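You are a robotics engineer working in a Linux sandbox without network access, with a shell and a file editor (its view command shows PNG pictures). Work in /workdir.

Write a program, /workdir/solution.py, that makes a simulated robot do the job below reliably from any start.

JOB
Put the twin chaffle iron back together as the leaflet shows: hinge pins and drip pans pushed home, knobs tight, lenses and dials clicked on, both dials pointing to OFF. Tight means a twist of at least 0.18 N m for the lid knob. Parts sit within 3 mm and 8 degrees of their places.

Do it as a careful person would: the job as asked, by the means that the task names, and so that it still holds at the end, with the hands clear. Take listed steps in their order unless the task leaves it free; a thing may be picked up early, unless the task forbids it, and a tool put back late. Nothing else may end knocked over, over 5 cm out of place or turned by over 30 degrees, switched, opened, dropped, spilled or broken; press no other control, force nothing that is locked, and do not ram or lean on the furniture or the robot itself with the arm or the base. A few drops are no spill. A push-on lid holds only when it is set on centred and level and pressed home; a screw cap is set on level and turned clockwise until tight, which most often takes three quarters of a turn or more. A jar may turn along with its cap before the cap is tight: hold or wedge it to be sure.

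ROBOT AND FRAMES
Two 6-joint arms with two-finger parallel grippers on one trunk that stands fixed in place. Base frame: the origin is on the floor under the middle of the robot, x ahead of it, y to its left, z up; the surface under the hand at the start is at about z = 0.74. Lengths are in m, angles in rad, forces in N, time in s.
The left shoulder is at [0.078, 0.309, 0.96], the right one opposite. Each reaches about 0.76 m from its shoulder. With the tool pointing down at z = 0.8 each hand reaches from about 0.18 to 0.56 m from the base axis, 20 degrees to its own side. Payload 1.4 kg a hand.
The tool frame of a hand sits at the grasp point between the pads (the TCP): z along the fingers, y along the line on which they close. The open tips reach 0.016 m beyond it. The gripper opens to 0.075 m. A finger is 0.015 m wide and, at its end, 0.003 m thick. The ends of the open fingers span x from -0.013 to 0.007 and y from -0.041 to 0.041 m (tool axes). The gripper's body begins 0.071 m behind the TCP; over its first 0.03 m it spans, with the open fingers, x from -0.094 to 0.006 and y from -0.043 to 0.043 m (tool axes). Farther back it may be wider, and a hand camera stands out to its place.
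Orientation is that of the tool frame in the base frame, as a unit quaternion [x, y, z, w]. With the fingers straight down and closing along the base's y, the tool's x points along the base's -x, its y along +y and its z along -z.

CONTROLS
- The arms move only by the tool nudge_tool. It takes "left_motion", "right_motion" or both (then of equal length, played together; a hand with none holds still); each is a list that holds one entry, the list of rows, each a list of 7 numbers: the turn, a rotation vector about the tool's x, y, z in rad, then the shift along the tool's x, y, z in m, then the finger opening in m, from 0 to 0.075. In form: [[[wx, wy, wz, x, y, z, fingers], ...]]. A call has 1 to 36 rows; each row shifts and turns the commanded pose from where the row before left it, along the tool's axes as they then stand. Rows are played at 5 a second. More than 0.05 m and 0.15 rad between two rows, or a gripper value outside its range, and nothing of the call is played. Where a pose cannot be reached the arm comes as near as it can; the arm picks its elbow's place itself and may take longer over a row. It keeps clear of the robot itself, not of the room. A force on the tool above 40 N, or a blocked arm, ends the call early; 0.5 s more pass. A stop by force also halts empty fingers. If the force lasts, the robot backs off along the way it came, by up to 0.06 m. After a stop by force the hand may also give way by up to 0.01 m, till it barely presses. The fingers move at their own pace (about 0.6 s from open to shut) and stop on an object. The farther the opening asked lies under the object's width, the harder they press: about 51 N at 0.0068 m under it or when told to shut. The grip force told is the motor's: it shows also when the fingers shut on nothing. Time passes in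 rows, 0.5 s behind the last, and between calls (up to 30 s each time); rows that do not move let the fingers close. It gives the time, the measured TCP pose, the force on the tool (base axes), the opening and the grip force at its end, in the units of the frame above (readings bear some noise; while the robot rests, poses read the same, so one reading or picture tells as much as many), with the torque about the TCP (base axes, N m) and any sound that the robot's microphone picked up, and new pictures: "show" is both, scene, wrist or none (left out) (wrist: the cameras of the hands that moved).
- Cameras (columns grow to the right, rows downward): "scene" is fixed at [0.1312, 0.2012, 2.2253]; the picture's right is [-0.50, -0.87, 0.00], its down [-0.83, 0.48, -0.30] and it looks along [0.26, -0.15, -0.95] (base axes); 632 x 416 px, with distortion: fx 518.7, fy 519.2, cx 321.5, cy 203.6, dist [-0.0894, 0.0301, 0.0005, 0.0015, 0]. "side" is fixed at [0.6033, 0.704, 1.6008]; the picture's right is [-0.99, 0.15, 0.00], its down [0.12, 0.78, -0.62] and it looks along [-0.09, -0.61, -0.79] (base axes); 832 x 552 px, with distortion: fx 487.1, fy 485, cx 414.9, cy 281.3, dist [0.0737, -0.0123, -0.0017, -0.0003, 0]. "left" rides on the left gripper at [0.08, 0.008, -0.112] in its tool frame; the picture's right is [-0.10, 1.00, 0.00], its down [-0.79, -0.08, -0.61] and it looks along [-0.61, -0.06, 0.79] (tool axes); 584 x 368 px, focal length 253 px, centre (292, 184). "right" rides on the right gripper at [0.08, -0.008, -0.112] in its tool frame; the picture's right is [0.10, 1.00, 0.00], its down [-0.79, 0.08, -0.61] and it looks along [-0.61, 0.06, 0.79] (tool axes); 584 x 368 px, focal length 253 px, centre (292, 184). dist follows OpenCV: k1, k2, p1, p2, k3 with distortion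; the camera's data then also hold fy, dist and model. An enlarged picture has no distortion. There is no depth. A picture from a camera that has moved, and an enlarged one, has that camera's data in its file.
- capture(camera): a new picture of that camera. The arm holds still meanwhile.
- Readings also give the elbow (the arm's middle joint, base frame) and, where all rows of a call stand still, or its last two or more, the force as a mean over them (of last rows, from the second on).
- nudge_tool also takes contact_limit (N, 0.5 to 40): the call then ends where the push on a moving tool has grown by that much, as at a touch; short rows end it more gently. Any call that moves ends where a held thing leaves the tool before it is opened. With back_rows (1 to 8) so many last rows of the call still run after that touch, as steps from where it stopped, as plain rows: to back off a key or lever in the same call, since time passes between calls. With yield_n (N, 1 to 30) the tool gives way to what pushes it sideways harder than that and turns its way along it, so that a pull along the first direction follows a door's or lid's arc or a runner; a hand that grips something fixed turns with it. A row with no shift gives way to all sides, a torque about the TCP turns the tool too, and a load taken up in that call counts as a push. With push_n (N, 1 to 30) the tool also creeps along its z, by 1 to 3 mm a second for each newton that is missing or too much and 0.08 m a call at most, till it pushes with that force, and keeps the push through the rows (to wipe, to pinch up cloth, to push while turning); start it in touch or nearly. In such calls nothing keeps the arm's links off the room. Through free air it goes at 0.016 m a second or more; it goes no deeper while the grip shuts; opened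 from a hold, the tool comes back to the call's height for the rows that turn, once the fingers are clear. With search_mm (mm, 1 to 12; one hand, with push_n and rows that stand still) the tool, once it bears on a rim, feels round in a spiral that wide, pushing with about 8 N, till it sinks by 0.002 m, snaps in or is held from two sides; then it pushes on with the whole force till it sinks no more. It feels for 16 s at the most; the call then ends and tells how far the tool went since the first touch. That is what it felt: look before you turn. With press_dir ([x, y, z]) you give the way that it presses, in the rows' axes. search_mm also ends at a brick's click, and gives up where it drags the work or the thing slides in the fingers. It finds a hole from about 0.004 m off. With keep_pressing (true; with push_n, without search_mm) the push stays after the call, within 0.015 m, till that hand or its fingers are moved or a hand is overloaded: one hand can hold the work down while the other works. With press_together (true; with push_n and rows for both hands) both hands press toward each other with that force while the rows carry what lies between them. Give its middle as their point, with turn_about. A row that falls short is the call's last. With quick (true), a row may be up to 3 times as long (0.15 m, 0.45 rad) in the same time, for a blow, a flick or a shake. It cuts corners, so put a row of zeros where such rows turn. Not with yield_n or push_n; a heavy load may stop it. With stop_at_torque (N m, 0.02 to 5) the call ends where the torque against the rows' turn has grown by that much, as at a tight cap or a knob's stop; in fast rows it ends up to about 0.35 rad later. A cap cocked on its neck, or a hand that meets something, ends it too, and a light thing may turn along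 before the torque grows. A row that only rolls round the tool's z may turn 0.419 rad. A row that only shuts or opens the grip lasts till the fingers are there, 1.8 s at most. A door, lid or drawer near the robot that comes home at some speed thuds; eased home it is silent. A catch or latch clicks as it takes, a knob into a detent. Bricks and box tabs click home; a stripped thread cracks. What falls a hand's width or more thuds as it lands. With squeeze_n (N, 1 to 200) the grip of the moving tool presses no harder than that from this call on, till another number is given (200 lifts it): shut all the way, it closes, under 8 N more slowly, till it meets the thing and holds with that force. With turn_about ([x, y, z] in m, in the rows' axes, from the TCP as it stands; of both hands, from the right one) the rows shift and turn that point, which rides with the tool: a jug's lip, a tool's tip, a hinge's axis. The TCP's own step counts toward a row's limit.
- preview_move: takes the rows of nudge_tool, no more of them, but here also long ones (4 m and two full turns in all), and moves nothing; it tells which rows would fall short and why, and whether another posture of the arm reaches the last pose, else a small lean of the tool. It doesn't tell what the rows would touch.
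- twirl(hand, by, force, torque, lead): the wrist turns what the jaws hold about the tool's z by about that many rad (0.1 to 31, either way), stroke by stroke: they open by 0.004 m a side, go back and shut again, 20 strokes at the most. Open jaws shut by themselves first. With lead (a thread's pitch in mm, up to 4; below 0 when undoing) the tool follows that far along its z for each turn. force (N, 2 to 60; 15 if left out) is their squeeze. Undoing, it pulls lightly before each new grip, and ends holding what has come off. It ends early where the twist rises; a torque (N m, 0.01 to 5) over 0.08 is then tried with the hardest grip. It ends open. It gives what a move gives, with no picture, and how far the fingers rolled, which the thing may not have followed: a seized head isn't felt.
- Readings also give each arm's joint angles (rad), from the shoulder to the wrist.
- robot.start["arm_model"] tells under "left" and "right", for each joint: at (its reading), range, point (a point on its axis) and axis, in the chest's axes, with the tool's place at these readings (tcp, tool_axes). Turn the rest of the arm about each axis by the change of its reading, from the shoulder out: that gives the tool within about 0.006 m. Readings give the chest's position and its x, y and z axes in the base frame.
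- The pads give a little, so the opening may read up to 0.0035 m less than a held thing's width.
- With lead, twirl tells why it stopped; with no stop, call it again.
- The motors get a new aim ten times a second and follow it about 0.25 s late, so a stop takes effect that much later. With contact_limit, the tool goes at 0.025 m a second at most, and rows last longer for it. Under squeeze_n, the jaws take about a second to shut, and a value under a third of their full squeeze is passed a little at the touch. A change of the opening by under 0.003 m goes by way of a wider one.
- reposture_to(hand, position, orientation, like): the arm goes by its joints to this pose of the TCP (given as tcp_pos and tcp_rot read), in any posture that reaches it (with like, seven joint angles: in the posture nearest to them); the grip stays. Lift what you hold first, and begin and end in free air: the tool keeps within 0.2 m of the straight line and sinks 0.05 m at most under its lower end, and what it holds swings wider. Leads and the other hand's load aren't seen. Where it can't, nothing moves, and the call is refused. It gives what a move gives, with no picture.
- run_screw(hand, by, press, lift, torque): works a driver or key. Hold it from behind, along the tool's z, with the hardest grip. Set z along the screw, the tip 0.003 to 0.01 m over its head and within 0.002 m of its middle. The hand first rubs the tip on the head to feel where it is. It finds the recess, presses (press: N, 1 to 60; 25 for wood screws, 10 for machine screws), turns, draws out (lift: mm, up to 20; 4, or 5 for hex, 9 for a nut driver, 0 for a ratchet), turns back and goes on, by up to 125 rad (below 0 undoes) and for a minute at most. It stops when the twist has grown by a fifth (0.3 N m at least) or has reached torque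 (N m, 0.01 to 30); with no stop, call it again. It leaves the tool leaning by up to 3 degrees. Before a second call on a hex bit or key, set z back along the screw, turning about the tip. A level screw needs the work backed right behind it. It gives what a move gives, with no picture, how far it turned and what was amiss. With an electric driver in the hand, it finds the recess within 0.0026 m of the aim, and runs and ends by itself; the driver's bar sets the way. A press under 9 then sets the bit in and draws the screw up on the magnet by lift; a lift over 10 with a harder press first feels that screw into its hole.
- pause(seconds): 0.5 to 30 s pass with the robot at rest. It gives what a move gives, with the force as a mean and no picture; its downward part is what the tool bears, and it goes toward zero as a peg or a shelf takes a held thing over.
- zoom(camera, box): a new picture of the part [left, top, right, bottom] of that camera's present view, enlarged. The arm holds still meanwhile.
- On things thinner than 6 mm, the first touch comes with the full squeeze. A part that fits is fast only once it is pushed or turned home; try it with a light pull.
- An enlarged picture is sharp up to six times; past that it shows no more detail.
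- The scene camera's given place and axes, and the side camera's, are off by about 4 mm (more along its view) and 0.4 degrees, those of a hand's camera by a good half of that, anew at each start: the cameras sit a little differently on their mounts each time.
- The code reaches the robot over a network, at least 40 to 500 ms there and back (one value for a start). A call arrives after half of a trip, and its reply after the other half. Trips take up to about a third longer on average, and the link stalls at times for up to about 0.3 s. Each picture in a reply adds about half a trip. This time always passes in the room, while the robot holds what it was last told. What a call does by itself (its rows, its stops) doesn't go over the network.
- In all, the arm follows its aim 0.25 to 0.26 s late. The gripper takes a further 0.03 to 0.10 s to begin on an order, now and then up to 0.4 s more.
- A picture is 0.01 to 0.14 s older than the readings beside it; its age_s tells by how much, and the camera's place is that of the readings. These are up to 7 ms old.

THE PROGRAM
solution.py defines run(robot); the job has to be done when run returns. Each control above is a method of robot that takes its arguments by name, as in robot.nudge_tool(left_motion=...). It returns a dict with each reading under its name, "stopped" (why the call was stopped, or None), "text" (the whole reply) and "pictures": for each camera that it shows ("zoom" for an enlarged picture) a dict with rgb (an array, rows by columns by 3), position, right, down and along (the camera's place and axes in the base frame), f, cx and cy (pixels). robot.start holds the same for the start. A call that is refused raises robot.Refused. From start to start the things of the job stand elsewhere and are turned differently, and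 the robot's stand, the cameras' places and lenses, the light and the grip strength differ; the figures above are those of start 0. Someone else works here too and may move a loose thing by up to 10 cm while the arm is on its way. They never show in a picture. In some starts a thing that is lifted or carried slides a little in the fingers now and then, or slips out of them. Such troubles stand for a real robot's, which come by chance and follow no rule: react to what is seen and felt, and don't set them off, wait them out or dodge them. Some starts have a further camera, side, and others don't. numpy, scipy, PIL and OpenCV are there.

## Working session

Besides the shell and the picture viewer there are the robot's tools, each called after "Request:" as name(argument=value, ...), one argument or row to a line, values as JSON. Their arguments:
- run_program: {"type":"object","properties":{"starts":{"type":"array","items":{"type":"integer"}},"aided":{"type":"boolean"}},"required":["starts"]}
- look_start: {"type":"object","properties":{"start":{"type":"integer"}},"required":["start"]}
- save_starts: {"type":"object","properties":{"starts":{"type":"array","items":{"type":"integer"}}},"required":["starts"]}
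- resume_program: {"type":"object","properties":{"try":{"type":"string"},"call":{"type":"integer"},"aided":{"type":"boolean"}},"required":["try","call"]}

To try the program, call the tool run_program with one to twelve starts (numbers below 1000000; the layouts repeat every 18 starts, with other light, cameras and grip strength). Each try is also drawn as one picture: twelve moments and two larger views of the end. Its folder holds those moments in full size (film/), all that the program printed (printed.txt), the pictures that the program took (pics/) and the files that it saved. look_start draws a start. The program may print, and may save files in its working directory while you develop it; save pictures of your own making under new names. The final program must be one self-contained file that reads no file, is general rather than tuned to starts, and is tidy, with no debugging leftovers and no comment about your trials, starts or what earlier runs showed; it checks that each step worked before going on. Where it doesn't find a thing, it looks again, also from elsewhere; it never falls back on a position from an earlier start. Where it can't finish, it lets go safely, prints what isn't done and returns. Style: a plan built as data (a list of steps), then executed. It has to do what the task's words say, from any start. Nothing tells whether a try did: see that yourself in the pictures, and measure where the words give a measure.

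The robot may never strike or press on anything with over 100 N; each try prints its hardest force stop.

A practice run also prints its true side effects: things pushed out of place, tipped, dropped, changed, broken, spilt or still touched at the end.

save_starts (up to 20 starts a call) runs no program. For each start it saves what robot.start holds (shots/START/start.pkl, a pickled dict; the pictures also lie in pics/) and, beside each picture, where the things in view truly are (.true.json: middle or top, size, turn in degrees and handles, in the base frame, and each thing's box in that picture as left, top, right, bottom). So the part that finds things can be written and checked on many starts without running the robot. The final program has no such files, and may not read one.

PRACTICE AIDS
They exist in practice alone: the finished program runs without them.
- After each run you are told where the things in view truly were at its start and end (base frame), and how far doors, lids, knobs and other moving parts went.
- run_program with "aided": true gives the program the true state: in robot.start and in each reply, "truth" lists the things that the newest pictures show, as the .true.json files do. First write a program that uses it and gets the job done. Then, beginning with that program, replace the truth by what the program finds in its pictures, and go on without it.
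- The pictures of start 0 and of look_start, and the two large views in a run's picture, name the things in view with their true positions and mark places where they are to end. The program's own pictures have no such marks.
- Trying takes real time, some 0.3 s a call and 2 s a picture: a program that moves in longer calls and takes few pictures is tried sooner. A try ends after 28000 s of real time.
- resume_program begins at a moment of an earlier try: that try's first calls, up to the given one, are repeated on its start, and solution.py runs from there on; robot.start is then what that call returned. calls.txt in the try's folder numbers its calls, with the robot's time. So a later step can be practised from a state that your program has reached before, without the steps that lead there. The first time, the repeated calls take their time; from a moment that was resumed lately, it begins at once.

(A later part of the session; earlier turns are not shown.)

```bash
cd /workdir; cat src/k_skills.py
```

```text
# ---------------------------------------------------------------- skills

TIGHT = 0.26


def likeliest(fitting):
    """The fit near what was expected or, if that is poor and a wider search does clearly better, the fit from that."""
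    near = fitting(False)
    far = fitting(True) if near.seen < 0.62 else near
    if far.seen > 1.2 * near.seen + 0.03: note("wide", near.seen, far.seen, twist_between(near.pose, far.pose))
    return far if far.seen > 1.2 * near.seen + 0.03 else near


class Track:
    """The straight way of a part into a seat. An offset on it is two lengths across it and the way still to go."""

    def __init__(self, step, seat, base):
        self.step, self.seat, self.base, self.key = step, seat, base, np.array(step.key) * MM
        across = np.cross(step.way, (1, 0, 0) if step.way[2] else UP)
        self.axes = np.array([np.cross(step.way, across), across, -step.way])
        self.hover = np.array([0, 0, (step.entry + 3) * MM - (step.seat[:3, 3] - seat[:3, 3]) @ step.way])

    @property
    def way(self):
        return self.base[:3, :3] @ self.step.way

    def place(self, offset):
        return self.base @ shift(offset @ self.axes) @ self.seat

    def offset(self, pose):
        return self.axes @ (apply(inverse(self.base) @ pose, self.key) - apply(self.seat, self.key))


class Skills:
    """What the hands can do with the parts and the base. The quarry is the thing that a hand last went for."""
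    SEEN = 0.25
    TOUCH = np.zeros(6)

    def __init__(self, robot):
        self.world = World(robot)
        self.hands = [Hand(robot, name, self.world) for name in ("left", "right")]
        self.planner, self.quarry = Planner(self.world, self.hands), None

    def use(self, hand):
        for other in self.hands:
            if other is not hand:
                other.park()

    # ---- looking

    def sight(self, hand, thing, shift_mm):
        """Measures a thing that stands free; gives its pose in the hand's present reckoning."""
        views, turn_deg = hand.close_views(thing.surround), shift_mm * MM / DEG / thing.kind.shape.radius
        if thing is self.world.base:
            return self.sight_base(hand, views)
        standing = not thing.askew
        fit = hand.see(thing, views, *(((shift_mm, shift_mm, 0.1), (0.05, 0.05, turn_deg)) if standing else (shift_mm, 2)))
        note("sight", thing, views, fit, None)
        if fit.seen < self.SEEN:
            raise Setback(f"the {thing.kind.name} is not where it was")
        if thing.kind in self.world.tumbled:
            told = self.world.right_side(thing, views, fit.pose)
            if told is not None and told[:3, 2] @ fit.pose[:3, 2] < 0:
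                raise Setback(f"the {thing.kind.name} lies the other way up")
        thing.pose = level(fit.pose) if standing else fit.pose
        return fit.pose

    def sight_base(self, eye, views):
        """Measures the base in the views of an eye, a hand or the world's scene camera; gives its pose in that eye's reckoning."""
        fit = eye.see(self.world.base, views, (2, 2, 0.1), (0.05, 0.05, 0.7))
        note("base", self.world.base, views, fit, None)
        if fit.count < 40:
            return self.world.base.pose
        if fit.seen < self.SEEN:
            raise Setback("the base is not where it was")
        self.world.move(self.world.base, level(fit.pose))
        return fit.pose

    def sight_load(self, hand, views, shift_mm=0.3, turn_deg=(0.7, 1.5, 0.7)):
        """Measures the part in the fingers anew, also allowing that it has slid."""
        fit = likeliest(lambda widely: hand.see_load(views, *(((4, 1, 4), (3, 7, 3)) if widely else (shift_mm, turn_deg))))
        note("load", hand.load, views, fit, None)
        if fit.seen < self.SEEN:
            raise Setback(f"the {hand.load.kind.name} has moved in the fingers")
        hand.hold(hand.load, fit.pose)

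    def sight_track(self, hand, track):
        """Measures the base and the held part in the same pictures."""
        around_key = np.vstack([around(0.03, z, 8) + track.key for z in (0, 0.01)])
        views = hand.close_views(np.vstack([apply(hand.load.pose, np.vstack([around_key, hand.load.kind.shape.hull])),
                                            apply(self.world.base.pose @ track.step.seat, around_key)]))
        track.base = self.sight_base(hand, views)
        self.sight_load(hand, views)

    def sight_placed(self, eye, thing):
        """Measures a part on the base against the base; gives the fit and the base's pose in the eye's present reckoning."""
        step, views = thing.step, eye.close_views(thing.surround)
        base = self.sight_base(eye, views)
        prior = base @ step.guided(inverse(self.world.base.pose) @ thing.pose)
        fit = likeliest(lambda widely: self.world.fit(thing, views, prior, step.leeway(base, prior, widely)))
        note("seated", thing, views, fit, None)
        if fit.seen < self.SEEN:
            raise Setback(f"the {step} does not show in its place")
        fit.pose = base @ step.guided(inverse(base) @ fit.pose)
        self.world.move(thing, self.world.base.pose @ inverse(base) @ fit.pose)
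        return fit, base

    def onlookers(self, thing):
        """Brings a hand to where it sees a thing, three times over and each time from another side."""
        for hand, pose in itertools.islice(self.planner.viewpoints(thing), 3):
            self.use(hand)
            hand.travel(pose, 0.06)
            yield hand

    def merit(self, thing, colours, fit):
        """How well a fit explains what an eye saw: by its edges, by the colour within them and by resting on something."""
        shape = thing.kind.shape
        paint = colours.at(next(iter(shape.spots)), apply(fit.pose[None], shape.bulk)).mean()
        return fit.seen * fit.count / (fit.count + 30) * (1 + paint) * self.world.rests(thing, fit.pose)

    def guesses(self, thing, views, colours, near, scatter):
        """The few poses, near a given one or in a free seat, at which a part that may lie anyhow best fits one eye's views."""
        world, shape, falls = self.world, thing.kind.shape, self.world.falls(thing, near, scatter)
        painted = colours.at(next(iter(shape.spots)), apply(falls, shape.bulk)).mean(1)
        picks = falls[np.argsort(-(0.1 + painted) * world.random.uniform(0.6, 1, len(falls)))[:120]]
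        seats = [raised(world.base.pose @ step.seat, 2 * MM) for step in PLAN if step.kind is thing.kind and not world.part(step)]
        fits, best = [world.fit(thing, views, pose, spread(4, 7)) for pose in (near, *seats, *picks)], []
        for fit in sorted(fits, key=lambda fit: -self.merit(thing, colours, fit))[:20]:
            if all(np.abs(apply(fit.pose, shape.hull).mean(0) - apply(pose, shape.hull).mean(0)).max() > 3 * MM for pose in best):
                best.append(fit.pose)
        return [*best[:6], *(pose @ thing.kind.flip for pose in best[:1])]

    def weigh_up(self, thing, sightings, pose):
        """Fits a guess to all sightings; gives its mean merit, the number of sightings that bear it out, and its pose."""
        pose = self.world.fit(thing, [view for views, _ in sightings for view in views], pose, spread(4, 7)).pose
        fits = [self.world.fit(thing, views, pose, spread(0.7, 1)) for views, _ in sightings]
        merits = [self.merit(thing, colours, fit) if fit.count > 25 else 0.45 for fit, (_, colours) in zip(fits, sightings)]
        return math.prod(merits) ** (1 / len(merits)), sum(fit.seen > 0.45 and fit.count > 50 for fit in fits), pose

    def stray(self, kind, eye, view, *but):
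        """A list with the likeliest place, in a view of the table, of a part that is not known to be there; it may be empty."""
        colours = Colours(view, eye.table_colour)
        colours.rule_out(view.covered([*self.world.solids(*but), *view.hiding], 3) | ~self.world.table_mask(view))
        pose, score = colours.best_place(kind, TABLE)
        note("stray", kind.name, getattr(eye, "name", "scene"), score, pose[:3, 3])
        return [pose] * int(score > 0.35)

    def trace(self, thing):
        """Finds out how a loose part lies that fell or did not show as it should; it is struck off unless two eyes agree on it."""
        self.use(None)
        self.quarry, world, sightings, guesses, found = thing, self.world, [], [], False
        world.tumbled.add(thing.kind)
        for eye in itertools.chain([world], self.onlookers(thing)):
            scatter = 0.012 if len(sightings) == 1 else 0.03
            views = eye.close_views(around(thing.kind.shape.radius + 2.5 * scatter, thing.pose[2, 3], 8, *thing.pose[:2, 3]))
            places, wide = [(thing.pose, scatter)], views[0]
            if eye is world:
                views = [views[1], *world.overview()]
                wide = TableMap(views[1:]).view
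                places += [(pose, 0.008) for pose in self.stray(thing.kind, eye, wide, thing)]
            sightings.append((views, Colours(wide, eye.table_colour)))
            guesses += [pose for place in places for pose in self.guesses(thing, *sightings[-1], *place)]
            merit, agreed, thing.pose = max((self.weigh_up(thing, sightings, pose) for pose in guesses), key=lambda rating: rating[0])
            note("fall", thing, sightings, merit, agreed)
            found = agreed > 1 and merit > 0.7
            told = world.right_side(thing, views, thing.pose) if found else None
            if told is not None:
                thing.pose = level(told) if tilt_of(told) < 6 * DEG and told[2, 3] < TABLE + 4 * MM else told
                break
        if found: note("TRACED", thing)
        if not found:
            world.things.remove(thing)
        return found

    def sweep(self):
        """Eyes with their pictures of the table: the scene camera, then each hand from a few places."""
        self.use(None)
        yield self.world, TableMap(self.world.overview()).view
        for hand in self.hands:
            for pose in hand.lookouts():
                self.use(hand)
                hand.travel(pose, WIDE, 0.029)
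                yield hand, hand.look()

    def seek(self, kind):
        """Looks all over the table for a missing part, and traces whatever has its colours."""
        for eye, view in self.sweep():
            for pose in self.stray(kind, eye, view):
                self.world.things.append(Thing(kind, pose))
                if self.trace(self.world.things[-1]):
                    return

    # ---- carrying

    def approach(self, hand, thing, grip, opening):
        """Brings the fingers to a grip, measuring the thing on the way; gives its pose in the hand's present reckoning."""
        self.use(hand)
        self.quarry = thing
        hand.travel(backed(thing.pose @ grip, 0.06), opening)
        pose = self.sight(hand, thing, 3)
        hand.glide(backed(pose @ grip, 0.022))
        pose = self.sight(hand, thing, 0.8)
        hand.settle(pose @ grip, 1.5 * MM)
        return pose

    def pick(self, move):
        hand, thing, grips = move.hand, move.thing, move.grips or move.thing.kind.grips
        pose = self.approach(hand, thing, grips.poses[move.grip], grips.openings[move.grip])
        hand.grip(0, squeeze_n=200)
        if not -4.5 * MM < hand.width - grips.widths[move.grip] < 2 * MM:
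            hand.grip(grips.openings[move.grip])
            raise Setback(f"the fingers did not close on the {thing.kind.name}")
        views = hand.close_views(thing.surround)
        step, thing.step, thing.fast, thing.checked = thing.step, None, False, False
        hand.hold(thing, pose)
        hand.lag.weigh(0.5, 0.6)
        self.sight_load(hand, views, (0.6, 1.5, 0.6), (1, 0.7, 1.5))
        if step:
            self.withdraw(hand, step)
        hand.glide(raised(hand.pose, 0.015))

    def withdraw(self, hand, step):
        """Draws the held part out of its seat; one that sticks is left there."""
        way = self.world.base.pose[:3, :3] @ step.way
        depth = (hand.load.pose - self.world.base.pose @ step.seat)[:3, 3] @ way + (step.entry + 6) * MM
        if depth > 0:
            goal = shift(-depth * way) @ hand.pose
            hand.glide(goal, 0.005, wrench=np.r_[-step.force * way, 0, 0, 0])
            hand.glide(hand.pose, wrench=self.TOUCH)
            if (hand.pose - goal)[:3, 3] @ way > 7 * MM:
                hand.load.step = step
                self.let_go(hand)
                raise Setback(f"the {step} sticks")

    def let_go(self, hand):
        hand.grip(hand.width + PLAY + 2 * MM)
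        if hand.load: note("weight", round(hand.lag.state[-1], 2))
        hand.unload()
        hand.glide(backed(hand.pose, 0.03), 0.006)

    def set_down(self, hand, pose):
        thing = hand.load
        hand.travel(raised(pose, 0.025) @ inverse(hand.held))
        with contextlib.suppress(Setback):
            self.sight_load(hand, hand.close_views(thing.surround))
        hand.settle(raised(pose, 0.005) @ inverse(hand.held), 2 * MM)
        hand.glide(pose @ inverse(hand.held), 0.003, wrench=np.r_[-UP, 0, 0, 0], at=hand.burden)
        self.let_go(hand)
        thing.pose = thing.pose if tilt_of(pose) else level(thing.pose)

    def drag(self, move):
        """Slides a thing over the table, pinched or hooked by the shut fingertips; the base is pulled harder until it comes."""
        hand, thing, drags, heavy = move.hand, move.thing, move.grips, move.thing is self.world.base
        slide, opening = (move.stopover - thing.pose)[:3, 3], drags.openings[move.grip]
        force, squeeze = (11 * unit(slide), 200) if heavy else (-1.5 * UP * (opening == 0), 12)
        self.approach(hand, thing, drags.poses[move.grip], opening)
        hand.grip(0, squeeze_n=squeeze)
        start, lead = hand.pose, np.zeros(3)
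        note("drag", hand.width * 1e3, opening * 1e3, slide)
        for _ in range(3):
            hand.glide(shift(slide + lead) @ start, 0.01, wrench=np.r_[force, 0, 0, 0], at=TIPS)
            short = (slide - (hand.pose - start)[:3, 3]) * (1, 1, 0)
            note("short", short, (hand.pose - start)[2, 3] / MM)
            if np.linalg.norm(short) < 8 * MM:
                break
            force, lead = (force + np.clip(300 * short, -6, 6), lead) if heavy else (force, np.clip(lead + short, -0.04, 0.04))
        hand.glide(hand.pose, wrench=self.TOUCH)
        note("dragged", twist_between(start, hand.pose))
        self.world.move(thing, shift(*(hand.pose - start)[:2, 3], 0) @ thing.pose)
        hand.grip(opening)
        hand.glide(backed(hand.pose, 0.035), 0.006)

    # ---- fitting

    def peck(self, hand, track, goal, force=0.0):
        """Takes the held part to an offset on its track, pressing it on with this force; gives the offset reached."""
        free = not force and goal[2] > track.hover[2] - 1.5 * MM
        hand.glide(track.place(goal) @ inverse(hand.held), 0.004, wrench=None if free else np.r_[force * track.way, 0, 0, 0],
                   at=apply(hand.held, track.key))
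        note("peck", goal, force, "found", track.offset(hand.load.pose))
        return track.offset(hand.load.pose)

    def insert(self, hand, step):
        """Lines the held part up before its seat, takes it in and lets it go."""
        thing, hand.heard, drift = hand.load, "", self.world.drift(step)
        track = Track(step, drift @ self.planner.best_seat(hand, step), self.world.base.pose)
        hand.travel(raised(track.place(track.hover), 0.04) @ inverse(hand.held))
        self.sight_track(hand, track)
        track = Track(step, drift @ self.planner.best_seat(hand, step, hand.load.pose), track.base)
        ready = track.place(track.hover + (0, 0, (2 + 5 * (step.finish == "shove")) * MM)) @ inverse(hand.held)
        if step.finish == "shove":
            hand.glide(raised(ready, 0.035))
        hand.settle(ready, 2.5 * MM)
        self.sight_track(hand, track)
        try:
            now = self.work_in(hand, track)
            if step.finish == "centre":
                self.centre(hand, track, now)
            if step.finish == "click":
                self.click(hand, track, now)
        except Setback:
            if not hand.empty:
                self.withdraw(hand, step)
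            elif step.finish == "shove" and track.offset(thing.pose)[2] < track.hover[2] / 2:
                thing.step = step
            raise
        thing.step, thing.fast = step, step.finish == "click"
        lying = track.place(np.array([0, 0, max(now[2], 0) * (step.finish in ("shove", "screw"))]))
        try:
            self.let_go(hand)
        finally:
            hand.unload()
            thing.pose = self.world.base.pose @ inverse(track.base) @ lying

    def work_in(self, hand, track):
        """Takes the held part in by short pecks, each a little aside if the last one stuck; gives the offset reached."""
        step, now = track.step, track.offset(hand.load.pose)
        for _ in range(3):
            if np.linalg.norm(now[:2]) > 1.0 * MM or abs(now[2] - track.hover[2]) > 2.5 * MM:
                now = self.peck(hand, track, track.hover)
        if np.linalg.norm(now[:2]) > 6 * MM:
            raise Setback(f"the {step} cannot be lined up")
        misses, bias, aside, stride = 0, np.zeros(2), np.zeros(2), 8 * MM
        while now[2] > step.slack * MM:
            before, goal = now, np.r_[aside + bias, max(now[2] - stride, (step.slack - 4.5) * MM)]
            now, stride = self.peck(hand, track, goal), 12 * MM
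            bias = np.clip(bias + 0.35 * (aside - now[:2]), -2 * MM, 2 * MM)
            if now[2] > step.slack * MM and before[2] - now[2] < 0.6 * (before[2] - goal[2]):
                before, now = now, self.peck(hand, track, np.r_[0.5 * (now[:2] + aside), now[2] - MM], step.force)
                if now[2] > max(before[2] - 2.5 * MM, step.slack * MM):
                    misses, stride = misses + 1, 8 * MM
                    if misses > 12:
                        raise Setback(f"the {step} does not go in")
                    aside = 0.7 * MM * math.sqrt(misses - 1) * np.array([math.cos(2.4 * misses), math.sin(2.4 * misses)])
                    self.peck(hand, track, np.r_[aside + bias, min(before[2] + 4 * MM, track.hover[2] + MM)])
                    if misses % 3 == 0:
                        self.sight_track(hand, track)
                    now = track.offset(hand.load.pose)
        return now

    def centre(self, hand, track, now):
        """Sets a part that its seat does not guide down anew until it is in the middle."""
        bias = np.zeros(2)
        for _ in range(5):
            if np.linalg.norm(now[:2]) < 1.1 * MM:
                break
            self.peck(hand, track, np.r_[bias, 4 * MM])
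            now = self.peck(hand, track, np.r_[bias, -1.5 * MM])
            bias -= 0.5 * now[:2]

    def click(self, hand, track, now):
        """Presses the held part down harder and harder until it snaps on."""
        for force in (3, 6, 9, 12, 15):
            if "snap" not in hand.heard:
                self.peck(hand, track, np.r_[now[:2], 0], force)
        hand.glide(hand.pose, wrench=self.TOUCH)
        if "snap" not in hand.heard:
            raise Setback(f"the {track.step} does not click on")

    def shove(self, thing):
        """Pushes a part home with the shut fingertips."""
        step = thing.step

        def course(base, pose):
            way = base[:3, :3] @ step.way
            heel = pose @ np.r_[np.array(thing.kind.heel) * MM, 1]
            return heel[:3], way, ((base @ step.seat)[:3, 3] - pose[:3, 3]) @ way

        heel, way, distance = course(self.world.base.pose, thing.pose)
        hand, tool = self.planner.best_push(thing, heel, way, distance, 5 * MM)
        self.use(hand)
        hand.travel(raised(shift(-9 * MM * way) @ tool, 0.035), 0)
        fit, base = self.sight_placed(hand, thing)
        seen, way, distance = course(base, fit.pose)
        start, home = shift(seen - heel - 8 * MM * way) @ tool, shift(seen - heel + distance * way) @ tool
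        hand.settle(start, 1.5 * MM)
        hand.glide(home, 0.004, wrench=self.TOUCH)
        with contextlib.suppress(Setback):
            for force in (3, 6, 9, 12)[:3 + (thing.faults > 0)]:
                hand.follow([home] * 3, np.r_[force * way, 0, 0, 0], TIPS)
                note("shove", force, (apply(hand.pose, TIPS) - apply(home, TIPS)) @ base[:3, :3])
                if (apply(hand.pose, TIPS) - apply(home, TIPS)) @ way > (4 + force) * MM:
                    break
        hand.follow([home] * 2, self.TOUCH)
        thing.pose = shift(np.clip((apply(hand.pose, TIPS) - apply(start, TIPS)) @ way - 8 * MM, 0, distance) * way) @ thing.pose
        hand.glide(shift(-10 * MM * way) @ home, 0.006, wrench=self.TOUCH)
        hand.glide(raised(hand.pose, 0.035))

    def screw(self, thing):
        """Turns a knob clockwise by long strokes with a light squeeze and, once it resists, by short ones with a harder squeeze.

        The first stroke is made with open fingers, to tell the twist from the joints' friction.
        """
        hand, grips = self.planner.best_stroke(thing)
        wide, yaw = thing.kind.grips.widths[0] + 4 * PLAY, yaw_of(thing.pose)

        def aim():
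            fit, base = self.sight_placed(hand, thing)
            return flat_pose(*fit.pose[:2, 3], (base @ thing.step.seat)[2, 3] + 2 * MM, yaw) @ grips

        def stroke(tools, squeeze):
            hand.follow([tool for tool in tools[::-1] if np.linalg.norm(tool - tools[0]) < np.linalg.norm(hand.pose - tools[0])] + [tools[0]])
            if np.linalg.norm(apply(hand.pose, TIPS) - apply(tools[0], TIPS)) > 2 * MM:
                hand.settle(tools[0], 1.5 * MM)
            if squeeze:
                hand.grip(0, squeeze_n=squeeze)
                if hand.width < 0.02:
                    raise Setback(f"the fingers did not close on the {thing.step}")
            hand.follow(tools, np.r_[-1.5 * UP * (squeeze > 0), 0, 0, 0], inverse(grips[0])[:3, 3])
            moment = hand.reply[hand.name + "_moment"][2]
            note("turn", squeeze, moment, hand.width * 1e3, twist_between(tools[-1], hand.pose), hand.reply[hand.name + "_wrist_force"])
            hand.grip(wide)
            return moment

        self.use(hand)
        hand.travel(backed(thing.pose @ grips[0], 0.035), wide)
        tools = aim()
        hand.settle(tools[0], 1.5 * MM)
        idle, twists, squeeze = stroke(tools, 0), [0.0], 0
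        while sum(twist > TIGHT for twist in twists) < 2:
            if len(twists) * len(grips) > 500:
                raise Setback(f"the {thing.step} does not get tight")
            if twists[-1] < 0.1:
                squeeze = 14
                twists.append(stroke(tools, squeeze) - idle)
            else:
                tools, squeeze = aim(), np.clip(squeeze + 8 * (twists[-1] < 1.15 * TIGHT), 25, 46).item()
                twists.append(stroke(tools[-5:], squeeze) - idle)
        hand.glide(backed(hand.pose, 0.035), 0.006)

    def align(self, thing):
        """Shifts and turns a part on the base, keeping its height and lean, until it is seen to be in its place."""
        move, grips = self.planner.best_take(thing), thing.kind.grips
        if move is None:
            raise Setback(f"the {thing.step} cannot be gripped")
        hand = move.hand
        self.approach(hand, thing, grips.poses[move.grip], grips.openings[move.grip])
        hand.grip(0, squeeze_n=15)
        goal = hand.pose
        for _ in range(6):
            fit, base = self.sight_placed(hand, thing)
            now, place = level(fit.pose), level(base @ thing.step.seat)
            off, before = twist_between(now, place), hand.pose
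            note("align", off)
            if np.linalg.norm(off[:2]) < 0.8 * MM and abs(off[5]) < 2 * DEG or np.linalg.norm((goal - before)[:3, 3]) > 0.02:
                break
            goal = place @ inverse(now) @ goal
            hand.glide(goal, 0.003, wrench=self.TOUCH)
            change = twist_between(fit.pose, hand.pose @ inverse(before) @ fit.pose)
            self.world.move(thing, twisted(thing.pose, change * (1, 1, 0, 0, 0, 1)))
        hand.glide(hand.pose, wrench=self.TOUCH)
        self.let_go(hand)
```

```bash
cd /workdir; cat src/l_job.py src/z_run.py src/i_hand.py
```

```text
# ---------------------------------------------------------------- the job

class Job(Skills):
    """Executes the tasks of the schedule. Each tells whether it is done; if not, or after a setback, it is tried anew."""
    TRIES = 10

    @property
    def mishaps(self):
        return Setback, self.world.robot.Refused, ArithmeticError, LookupError, ValueError, cv2.error

    def execute(self, task):
        upset = False
        for _ in range(self.TRIES):
            try:
                if upset:
                    self.recover()
                upset = False
                if task.action(self, *task.arguments):
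                    self.planner.shunned.clear()
                    return True
            except self.mishaps as why:
                note("SETBACK", task.name, why)
                self.planner.shunned += [hand.pose for hand in self.hands if not hand.parked]
                upset = True
        return False

    def prepare(self):
        for hand in self.hands:
            hand.fall_in_step(solve_joints(hand.side, hand.rest))
        self.world.chart()
        for hand in self.hands:
            self.use(hand)
            hand.get_bearings()
        for kind in World.SOUGHT:
            for _ in range(self.world.missing(kind)):
                self.seek(kind)
        return True

    def look_around(self):
        self.use(None)
        self.world.survey()
        note("survey", [(t.kind.name, t.pose[:2, 3].round(3).tolist()) for t in self.world.things if not t.step])

    def make_room(self, steps):
        """Slides the base to where the hands reach the seats of these steps and all parts."""
        for _ in range(4):
            move = self.planner.best_slide(steps)
            note("move", "base", move)
            if move is None:
                break
            zone = swept(BASE.shape, self.world.base.pose, move.stopover)
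            for thing in self.world.within(zone):
                self.put_aside(thing, zone)
            self.look_around()
            if not self.world.within(zone):
                self.drag(move)
                self.look_around()
        return True

    def put_aside(self, thing, *zones):
        move = self.planner.best_aside(thing, zones)
        note("move", "aside " + thing.kind.name, move)
        if move is None:
            raise Setback(f"the {thing.kind.name} cannot be put aside")
        self.pick(move)
        self.set_down(move.hand, move.stopover)
        if move.grips:
            self.trace(thing)

    def fit(self, step):
        """Brings a step's part into its seat and makes it fast; tells whether it, and the lid that it goes on, sit well."""
        thing, below = self.world.part(step), step.on or step.over
        if thing is None and below and not self.fit(below):
            return False
        if step.on and not (thing and thing.fast):
            self.world.part(step.on).checked = False
        thing = thing or self.carry(step)
        if step.finish in ("shove", "screw") and not thing.fast:
            getattr(self, step.finish)(thing)
            thing.fast = True
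        if step.on and not self.fit(step.on):
            return False
        thing.checked = thing.checked or step.kind in (KNOB, LENS) or self.sits_well(thing)
        return thing.checked

    def review(self, steps):
        """Looks at the parts of these steps from above, and more closely at any that seems amiss."""
        self.use(None)
        for thing in filter(None, map(self.world.part, steps)):
            thing.checked = False
            with contextlib.suppress(Setback):
                thing.checked = self.judge(self.world, thing) == "well"
        return all(self.fit(step) for step in steps)

    def carry(self, step):
        """Brings a part to the step's seat, by way of stopovers if need be; one that is there already is set in anew."""
        if not self.world.part(step) and not self.world.loose(step.kind):
            self.seek(step.kind)
            self.tidy()
        for _ in range(6):
            placed, loose = self.world.part(step), self.world.loose(step.kind)
            in_lane = [thing for thing in self.world.within(self.planner.lane(step)) if thing in loose]
            for thing in in_lane[placed is None:]:
                self.put_aside(thing)
            move = self.planner.best_move(step, [placed] if placed else in_lane[:1] or loose)
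            note("move", step, move)
            if move is None:
                break
            if move.dragged:
                self.drag(move)
                self.look_around()
                continue
            self.pick(move)
            if move.stopover is None:
                self.insert(move.hand, step)
                return move.thing
            self.set_down(move.hand, move.stopover)
        raise Setback(f"there is no way to bring the {step} to its seat")

    def sits_well(self, thing):
        """Whether a part is in its seat. If it is not, it is set right, or left to be pushed again."""
        fault, riders = self.inspect(thing), self.world.riders(thing)
        if fault == "well":
            return True
        note("FAULT", str(thing.step), fault)
        thing.faults += 1
        if thing.kind is DIAL or riders and (fault == "aside" or any(rider.kind is KNOB for rider in riders)):
            self.align(thing)
        elif thing.step.finish == "shove" and thing.faults % 2:
            thing.fast = False
        else:
            for rider in riders:
                self.put_aside(rider)
            self.carry(thing.step)
        return False

    def judge(self, eye, thing):
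        """Whether a part sits "well", "aside" or "high"; None if this eye cannot tell."""
        fit, base = self.sight_placed(eye, thing)
        lying = inverse(base @ thing.step.seat) @ fit.pose
        off, tilt = (apply(lying, AXLE) - AXLE) / MM, tilt_of(lying) * (thing.kind is not PIN)
        yaw, doubt = yaw_of(lying) * (thing.kind.repeat > 0), np.sqrt(np.diag(fit.cover)[:2]).max()
        note("offset", thing.kind.name, getattr(eye, "name", "scene"), off * MM, round(tilt / DEG, 1), round(yaw / DEG, 1), round(doubt / MM, 1))
        if doubt > MM:
            return None
        if abs(off[2]) > 2.6 or tilt > 5 * DEG:
            return "high"
        return "aside" if np.linalg.norm(off[:2]) > thing.step.within or abs(yaw) > 4.5 * DEG else "well"

    def eyes(self, thing):
        """Brings one eye after the other to where it sees a part; a dial's pointer is read by the scene camera."""
        if thing.kind is DIAL:
            self.use(None)
            yield from [self.world] * 2
        yield from [hand for hand in self.hands if apart(hand.pose, thing.pose) < 0.16]
        yield from self.onlookers(thing)

    def inspect(self, thing):
        """The verdict on a part on the base; a fault is confirmed from a second side."""
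        step, verdicts = thing.step, []
        for eye in self.eyes(thing):
            with contextlib.suppress(Setback):
                verdicts += filter(None, [self.judge(eye, thing)])
            if "well" in verdicts or len(verdicts) > 1:
                break
        if not verdicts:
            if not thing.fast and not self.world.riders(thing):
                self.quarry, thing.step = thing, None
            raise Setback(f"the {step} does not show in its place")
        return verdicts[-1]

    def free(self, hand):
        """Sets down what a hand still holds and draws it back; a part that it has lost may have shifted those that lie free."""
        if hand.load:
            hand.grip(0)
            if hand.empty:
                note("LOST", hand.load.kind.name, hand.load.pose[:3, 3])
                hand.unload()
                for thing in self.world.things:
                    thing.checked &= thing.fast
            else:
                self.set_down(hand, self.planner.best_rest(hand))
        if not hand.parked:
            hand.grip(max(hand.opening, hand.width + PLAY, 0.02))
            hand.glide(backed(hand.pose, 0.03), 0.006, wrench=self.TOUCH)

    def tidy(self):
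        """Looks at the whole table and stands up what has tumbled."""
        self.look_around()
        for _ in range(5):
            for thing in [thing for thing in self.world.loose() if thing.askew][:1]:
                self.put_aside(thing)
                self.look_around()

    def recover(self):
        for hand in self.hands:
            self.free(hand)
        if self.quarry in self.world.loose():
            self.trace(self.quarry)
        self.tidy()

    def leave(self):
        """Empties the hands and takes them clear of the table."""
        for hand in self.hands:
            for action in (self.free, Hand.park) * 2:
                with contextlib.suppress(*self.mishaps):
                    action(hand)


@dataclass
class Task:
    name: str
    action: callable
    arguments: tuple = ()


SCHEDULE = [
    Task("find the parts", Job.prepare),
    *(Task(f"fit the {step}", Job.fit, (step,)) for step in PLAN[:2]),
    Task("bring the base within reach", Job.make_room, (PLAN[2:],)),
    *(Task(f"fit the {step}", Job.fit, (step,)) for step in PLAN[2:]),
    Task("look the iron over", Job.review, ([step for step in PLAN if step.kind in (TEAL, YELLOW, PIN, DIAL, PAN)],)),
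]


def run(robot):
    job = Job(robot)
    undone = list(itertools.dropwhile(job.execute, SCHEDULE))
    job.leave()
    print("Not done: " + "; ".join(task.name for task in undone) if undone else "The iron is put together.")


# ---------------------------------------------------------------- an arm with its camera, among the things

TIPS = np.array([0.0, 0.0, 0.016])


def raised(pose, height):
    return shift(0, 0, height) @ pose


def backed(tools, distance):
    """Tool poses drawn back upward in the plane of their fingers."""
    out = tools.copy()
    out[..., :3, 3] += distance * unit(UP - tools[..., :3, 1] * tools[..., 2:3, 1])
    return out


class Hand(Arm):
    """Travels clear of the things, looks at them, and keeps track of the part that it holds."""
    MOUNTS = {1: (-0.4966, -0.5477, 1.6011), -1: (-0.5332, -0.4838, 1.4148)}
    FINGERS_BOX = [146, 110, 438, 294]

    def __init__(self, robot, name, world):
        super().__init__(robot, name)
        self.world, self.load, self.held, self.table_colour = world, None, None, np.zeros(3, np.float32)
        self.mount = twisted(shift(0.0796, 0.0078 * self.side, -0.1118), np.r_[0, 0, 0, self.MOUNTS[self.side]])
        self.rest = shift(shoulder(self.side)) @ turn(2, 1.3 * self.side) @ shift(0.22, 0, 0.04) @ POINTING_DOWN

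    def read(self, reply):
        super().read(reply)
        if getattr(self, "load", None):
            self.load.pose = self.pose @ self.held

    @property
    def solid(self):
        return hand_shape(min(self.width, WIDE)), self.pose

    def balls(self, opening):
        balls = hand_balls(opening)
        if self.load:
            corners = apply(self.held, self.load.kind.shape.hull)
            balls = np.vstack([balls, np.c_[corners, np.full(len(corners), 3 * MM)]])
        return balls

    def wrist_gaps(self, tools, solids):
        """For each tool pose, how far the motor that stands out from the wrist is from the table and these solids."""
        _, points, axes = chain(self.side, self.calibration.true_joints(tools))
        return self.world.clearances(points[:, 4] + 0.065 * self.side * axes[:, 4], solids, 0.08) - 0.045

    def travel(self, goal, opening=None, margin=0.012):
        """Goes to a pose, up at first and down at last, and no higher than it takes to clear all things."""
        balls = self.balls(max(self.width, opening or 0))
        start, end = self.calibration.true_joints(np.array([self.pose, goal]))
        count = 2 + math.ceil(np.abs(end - start) @ (0.5, 0.4, 0.3, 0.15, 0.12, 0.08) / 0.034)
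        foot, seat = self.calibration.ends()
        path = np.array([foot @ chain(self.side, start + (end - start) * share)[0] @ seat
                         for share in 0.5 - 0.5 * np.cos(np.linspace(0, math.pi, count))])
        lifts, solids = np.zeros(count), self.world.solids(self.load)
        for _ in range(30):
            poses = path.copy()
            poses[:, 2, 3] += lifts
            close = np.minimum(self.world.gaps(poses, balls, solids), self.wrist_gaps(poses, solids)) < margin
            close |= body_gap(poses) < 0.028
            if not close.any():
                break
            lifts += 0.008 * close
            lifts = np.minimum(np.maximum.accumulate(lifts), np.maximum.accumulate(lifts[::-1])[::-1])
        else:
            raise Setback("there is no free way")
        path[:, 2, 3] += np.max([np.pad(lifts, 2, "edge")[i:i + count] for i in range(5)], axis=0)
        self.follow([*self.steps(self.pose, path[0]), *path, *self.steps(path[-1], goal)], opening=opening)

    @staticmethod
    def steps(start, end, length=0.018):
        """Poses along a line that slow down toward its end."""
        twist = twist_between(start, end)
        count = 2 + int(1.6 * max(np.linalg.norm(twist[:3]), 0.15 * np.linalg.norm(twist[3:])) / length)
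        return [twisted(start, twist * math.sin(0.5 * math.pi * i / (count + 0.5)) / math.sin(0.5 * math.pi * count / (count + 0.5)))
                for i in range(1, count + 1)]

    def glide(self, goal, length=0.012, **options):
        self.follow(self.steps(self.pose, goal, length), **options)

    def settle(self, goal, within):
        """Glides to a pose and corrects until the fingertips read as being there."""
        for _ in range(3):
            self.glide(goal, 0.006)
            if np.linalg.norm(apply(goal, TIPS) - apply(self.pose, TIPS)) < within:
                break

    def grip(self, opening, **options):
        if not self.in_step:
            self.fall_in_step(self.joints + self.lag.state[:6])
        self.play([self.aim], opening, **options)

    @property
    def empty(self):
        """Whether fingers that were told to shut have nothing between them."""
        return self.width < 8 * MM

    @property
    def parked(self):
        return apart(self.pose, self.rest) < 0.05

    def park(self):
        if not self.parked:
            self.travel(self.rest, margin=0.025)
        if self.jolted:
            self.fall_in_step(self.aim)

    def doubt(self, point):
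        """The covariance of the hand's pose, as a twist about this point."""
        pose, slope = self.calibration.tool(self.joints)
        return carried(slope @ self.calibration.cover @ slope.T, pose[:3, 3], point)

    def look(self):
        """Takes a picture; the table's speckles in it correct the arm's calibration."""
        view = View(self.robot.capture(camera=self.name)["pictures"][self.name], self.pose @ self.mount)
        eye = view.pose[:3, 3]
        bare = ~view.covered([self.solid, *self.world.solids()], 5)
        fit = self.world.map.locate(view, 4 * self.doubt(eye) + spread(1, 0.3), bare)
        if fit:
            seen = fit.pose @ inverse(self.mount)
            cover = carried(fit.cover + spread(0.3, 0.08), eye, seen[:3, 3])
            self.calibration.update(self.joints, seen, np.linalg.inv(cover))
            bare &= self.world.table_mask(view)
            self.table_colour = np.median(Colours.features(view.rgb[None, bare > 0][:, ::5])[0], 0)
            self.read(self.reply)
        view.pose, view.hiding, view.located = self.pose @ self.mount, [self.solid], bool(fit)
        return view

    def close_views(self, points):
        """A wide picture and an enlarged one of these points."""
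        view = self.look()
        box = zoom_box(view, np.clip(view.project(points)[0], 0, view.size), 4)
        return [view, View(self.robot.zoom(camera=self.name, box=box)["pictures"]["zoom"], view.pose, view.hiding)]

    def lookouts(self):
        """Poses spread over the hand's half of the table."""
        for reach, swing, heading, tilt in ((0.33, 0, 0, 0), (0.42, -0.4, 0.4, 15), (0.45, 0.2, -0.7, 30), (0.36, -0.3, -1.3, 0),
                                            (0.48, -0.1, -0.1, 25)):
            place = shoulder(self.side) + reach * np.array([math.cos(swing), self.side * math.sin(swing), 0])
            yield shift(*place[:2], TABLE + 0.15) @ hand_turn(heading * self.side, tilt * DEG)

    def get_bearings(self):
        """Measures the camera's mount on the fingers, then the arm's errors from a few poses over the table."""
        for i, pose in enumerate(self.lookouts()):
            self.travel(pose, WIDE, 0.029)
            if i == 0:
                view = View(self.robot.zoom(camera=self.name, box=self.FINGERS_BOX)["pictures"]["zoom"], self.mount)
                fit = fit_pose([view], hand_shape(WIDE), np.eye(4), spread((1.5, 1.5, 4), 0.25, self.mount))
                self.mount = inverse(fit.pose) @ self.mount if fit.seen > 0.3 else self.mount
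            self.look()

    def see(self, thing, views, shift_mm, turn_deg):
        """Fits a thing that does not move with the hand; the result holds in the hand's present reckoning."""
        cover = spread(shift_mm, turn_deg) + self.doubt(thing.pose[:3, 3])
        return self.world.fit(thing, views, thing.pose, cover)

    def see_load(self, views, shift_mm, turn_deg):
        """Fits the held part, which may have shifted along and turned about the tool's axes by so much."""
        cover = carried(spread(shift_mm, turn_deg, self.pose), apply(self.pose, (0, 0, 0.01)), self.load.pose[:3, 3])
        return self.world.fit(self.load, views, self.load.pose, cover)

    def hold(self, thing, pose):
        self.load, self.held, thing.pose = thing, inverse(self.pose) @ pose, pose
        self.burden = self.held[:3, 3]

    def unload(self):
        self.load = None
        self.lag.weigh(0, 0)
```

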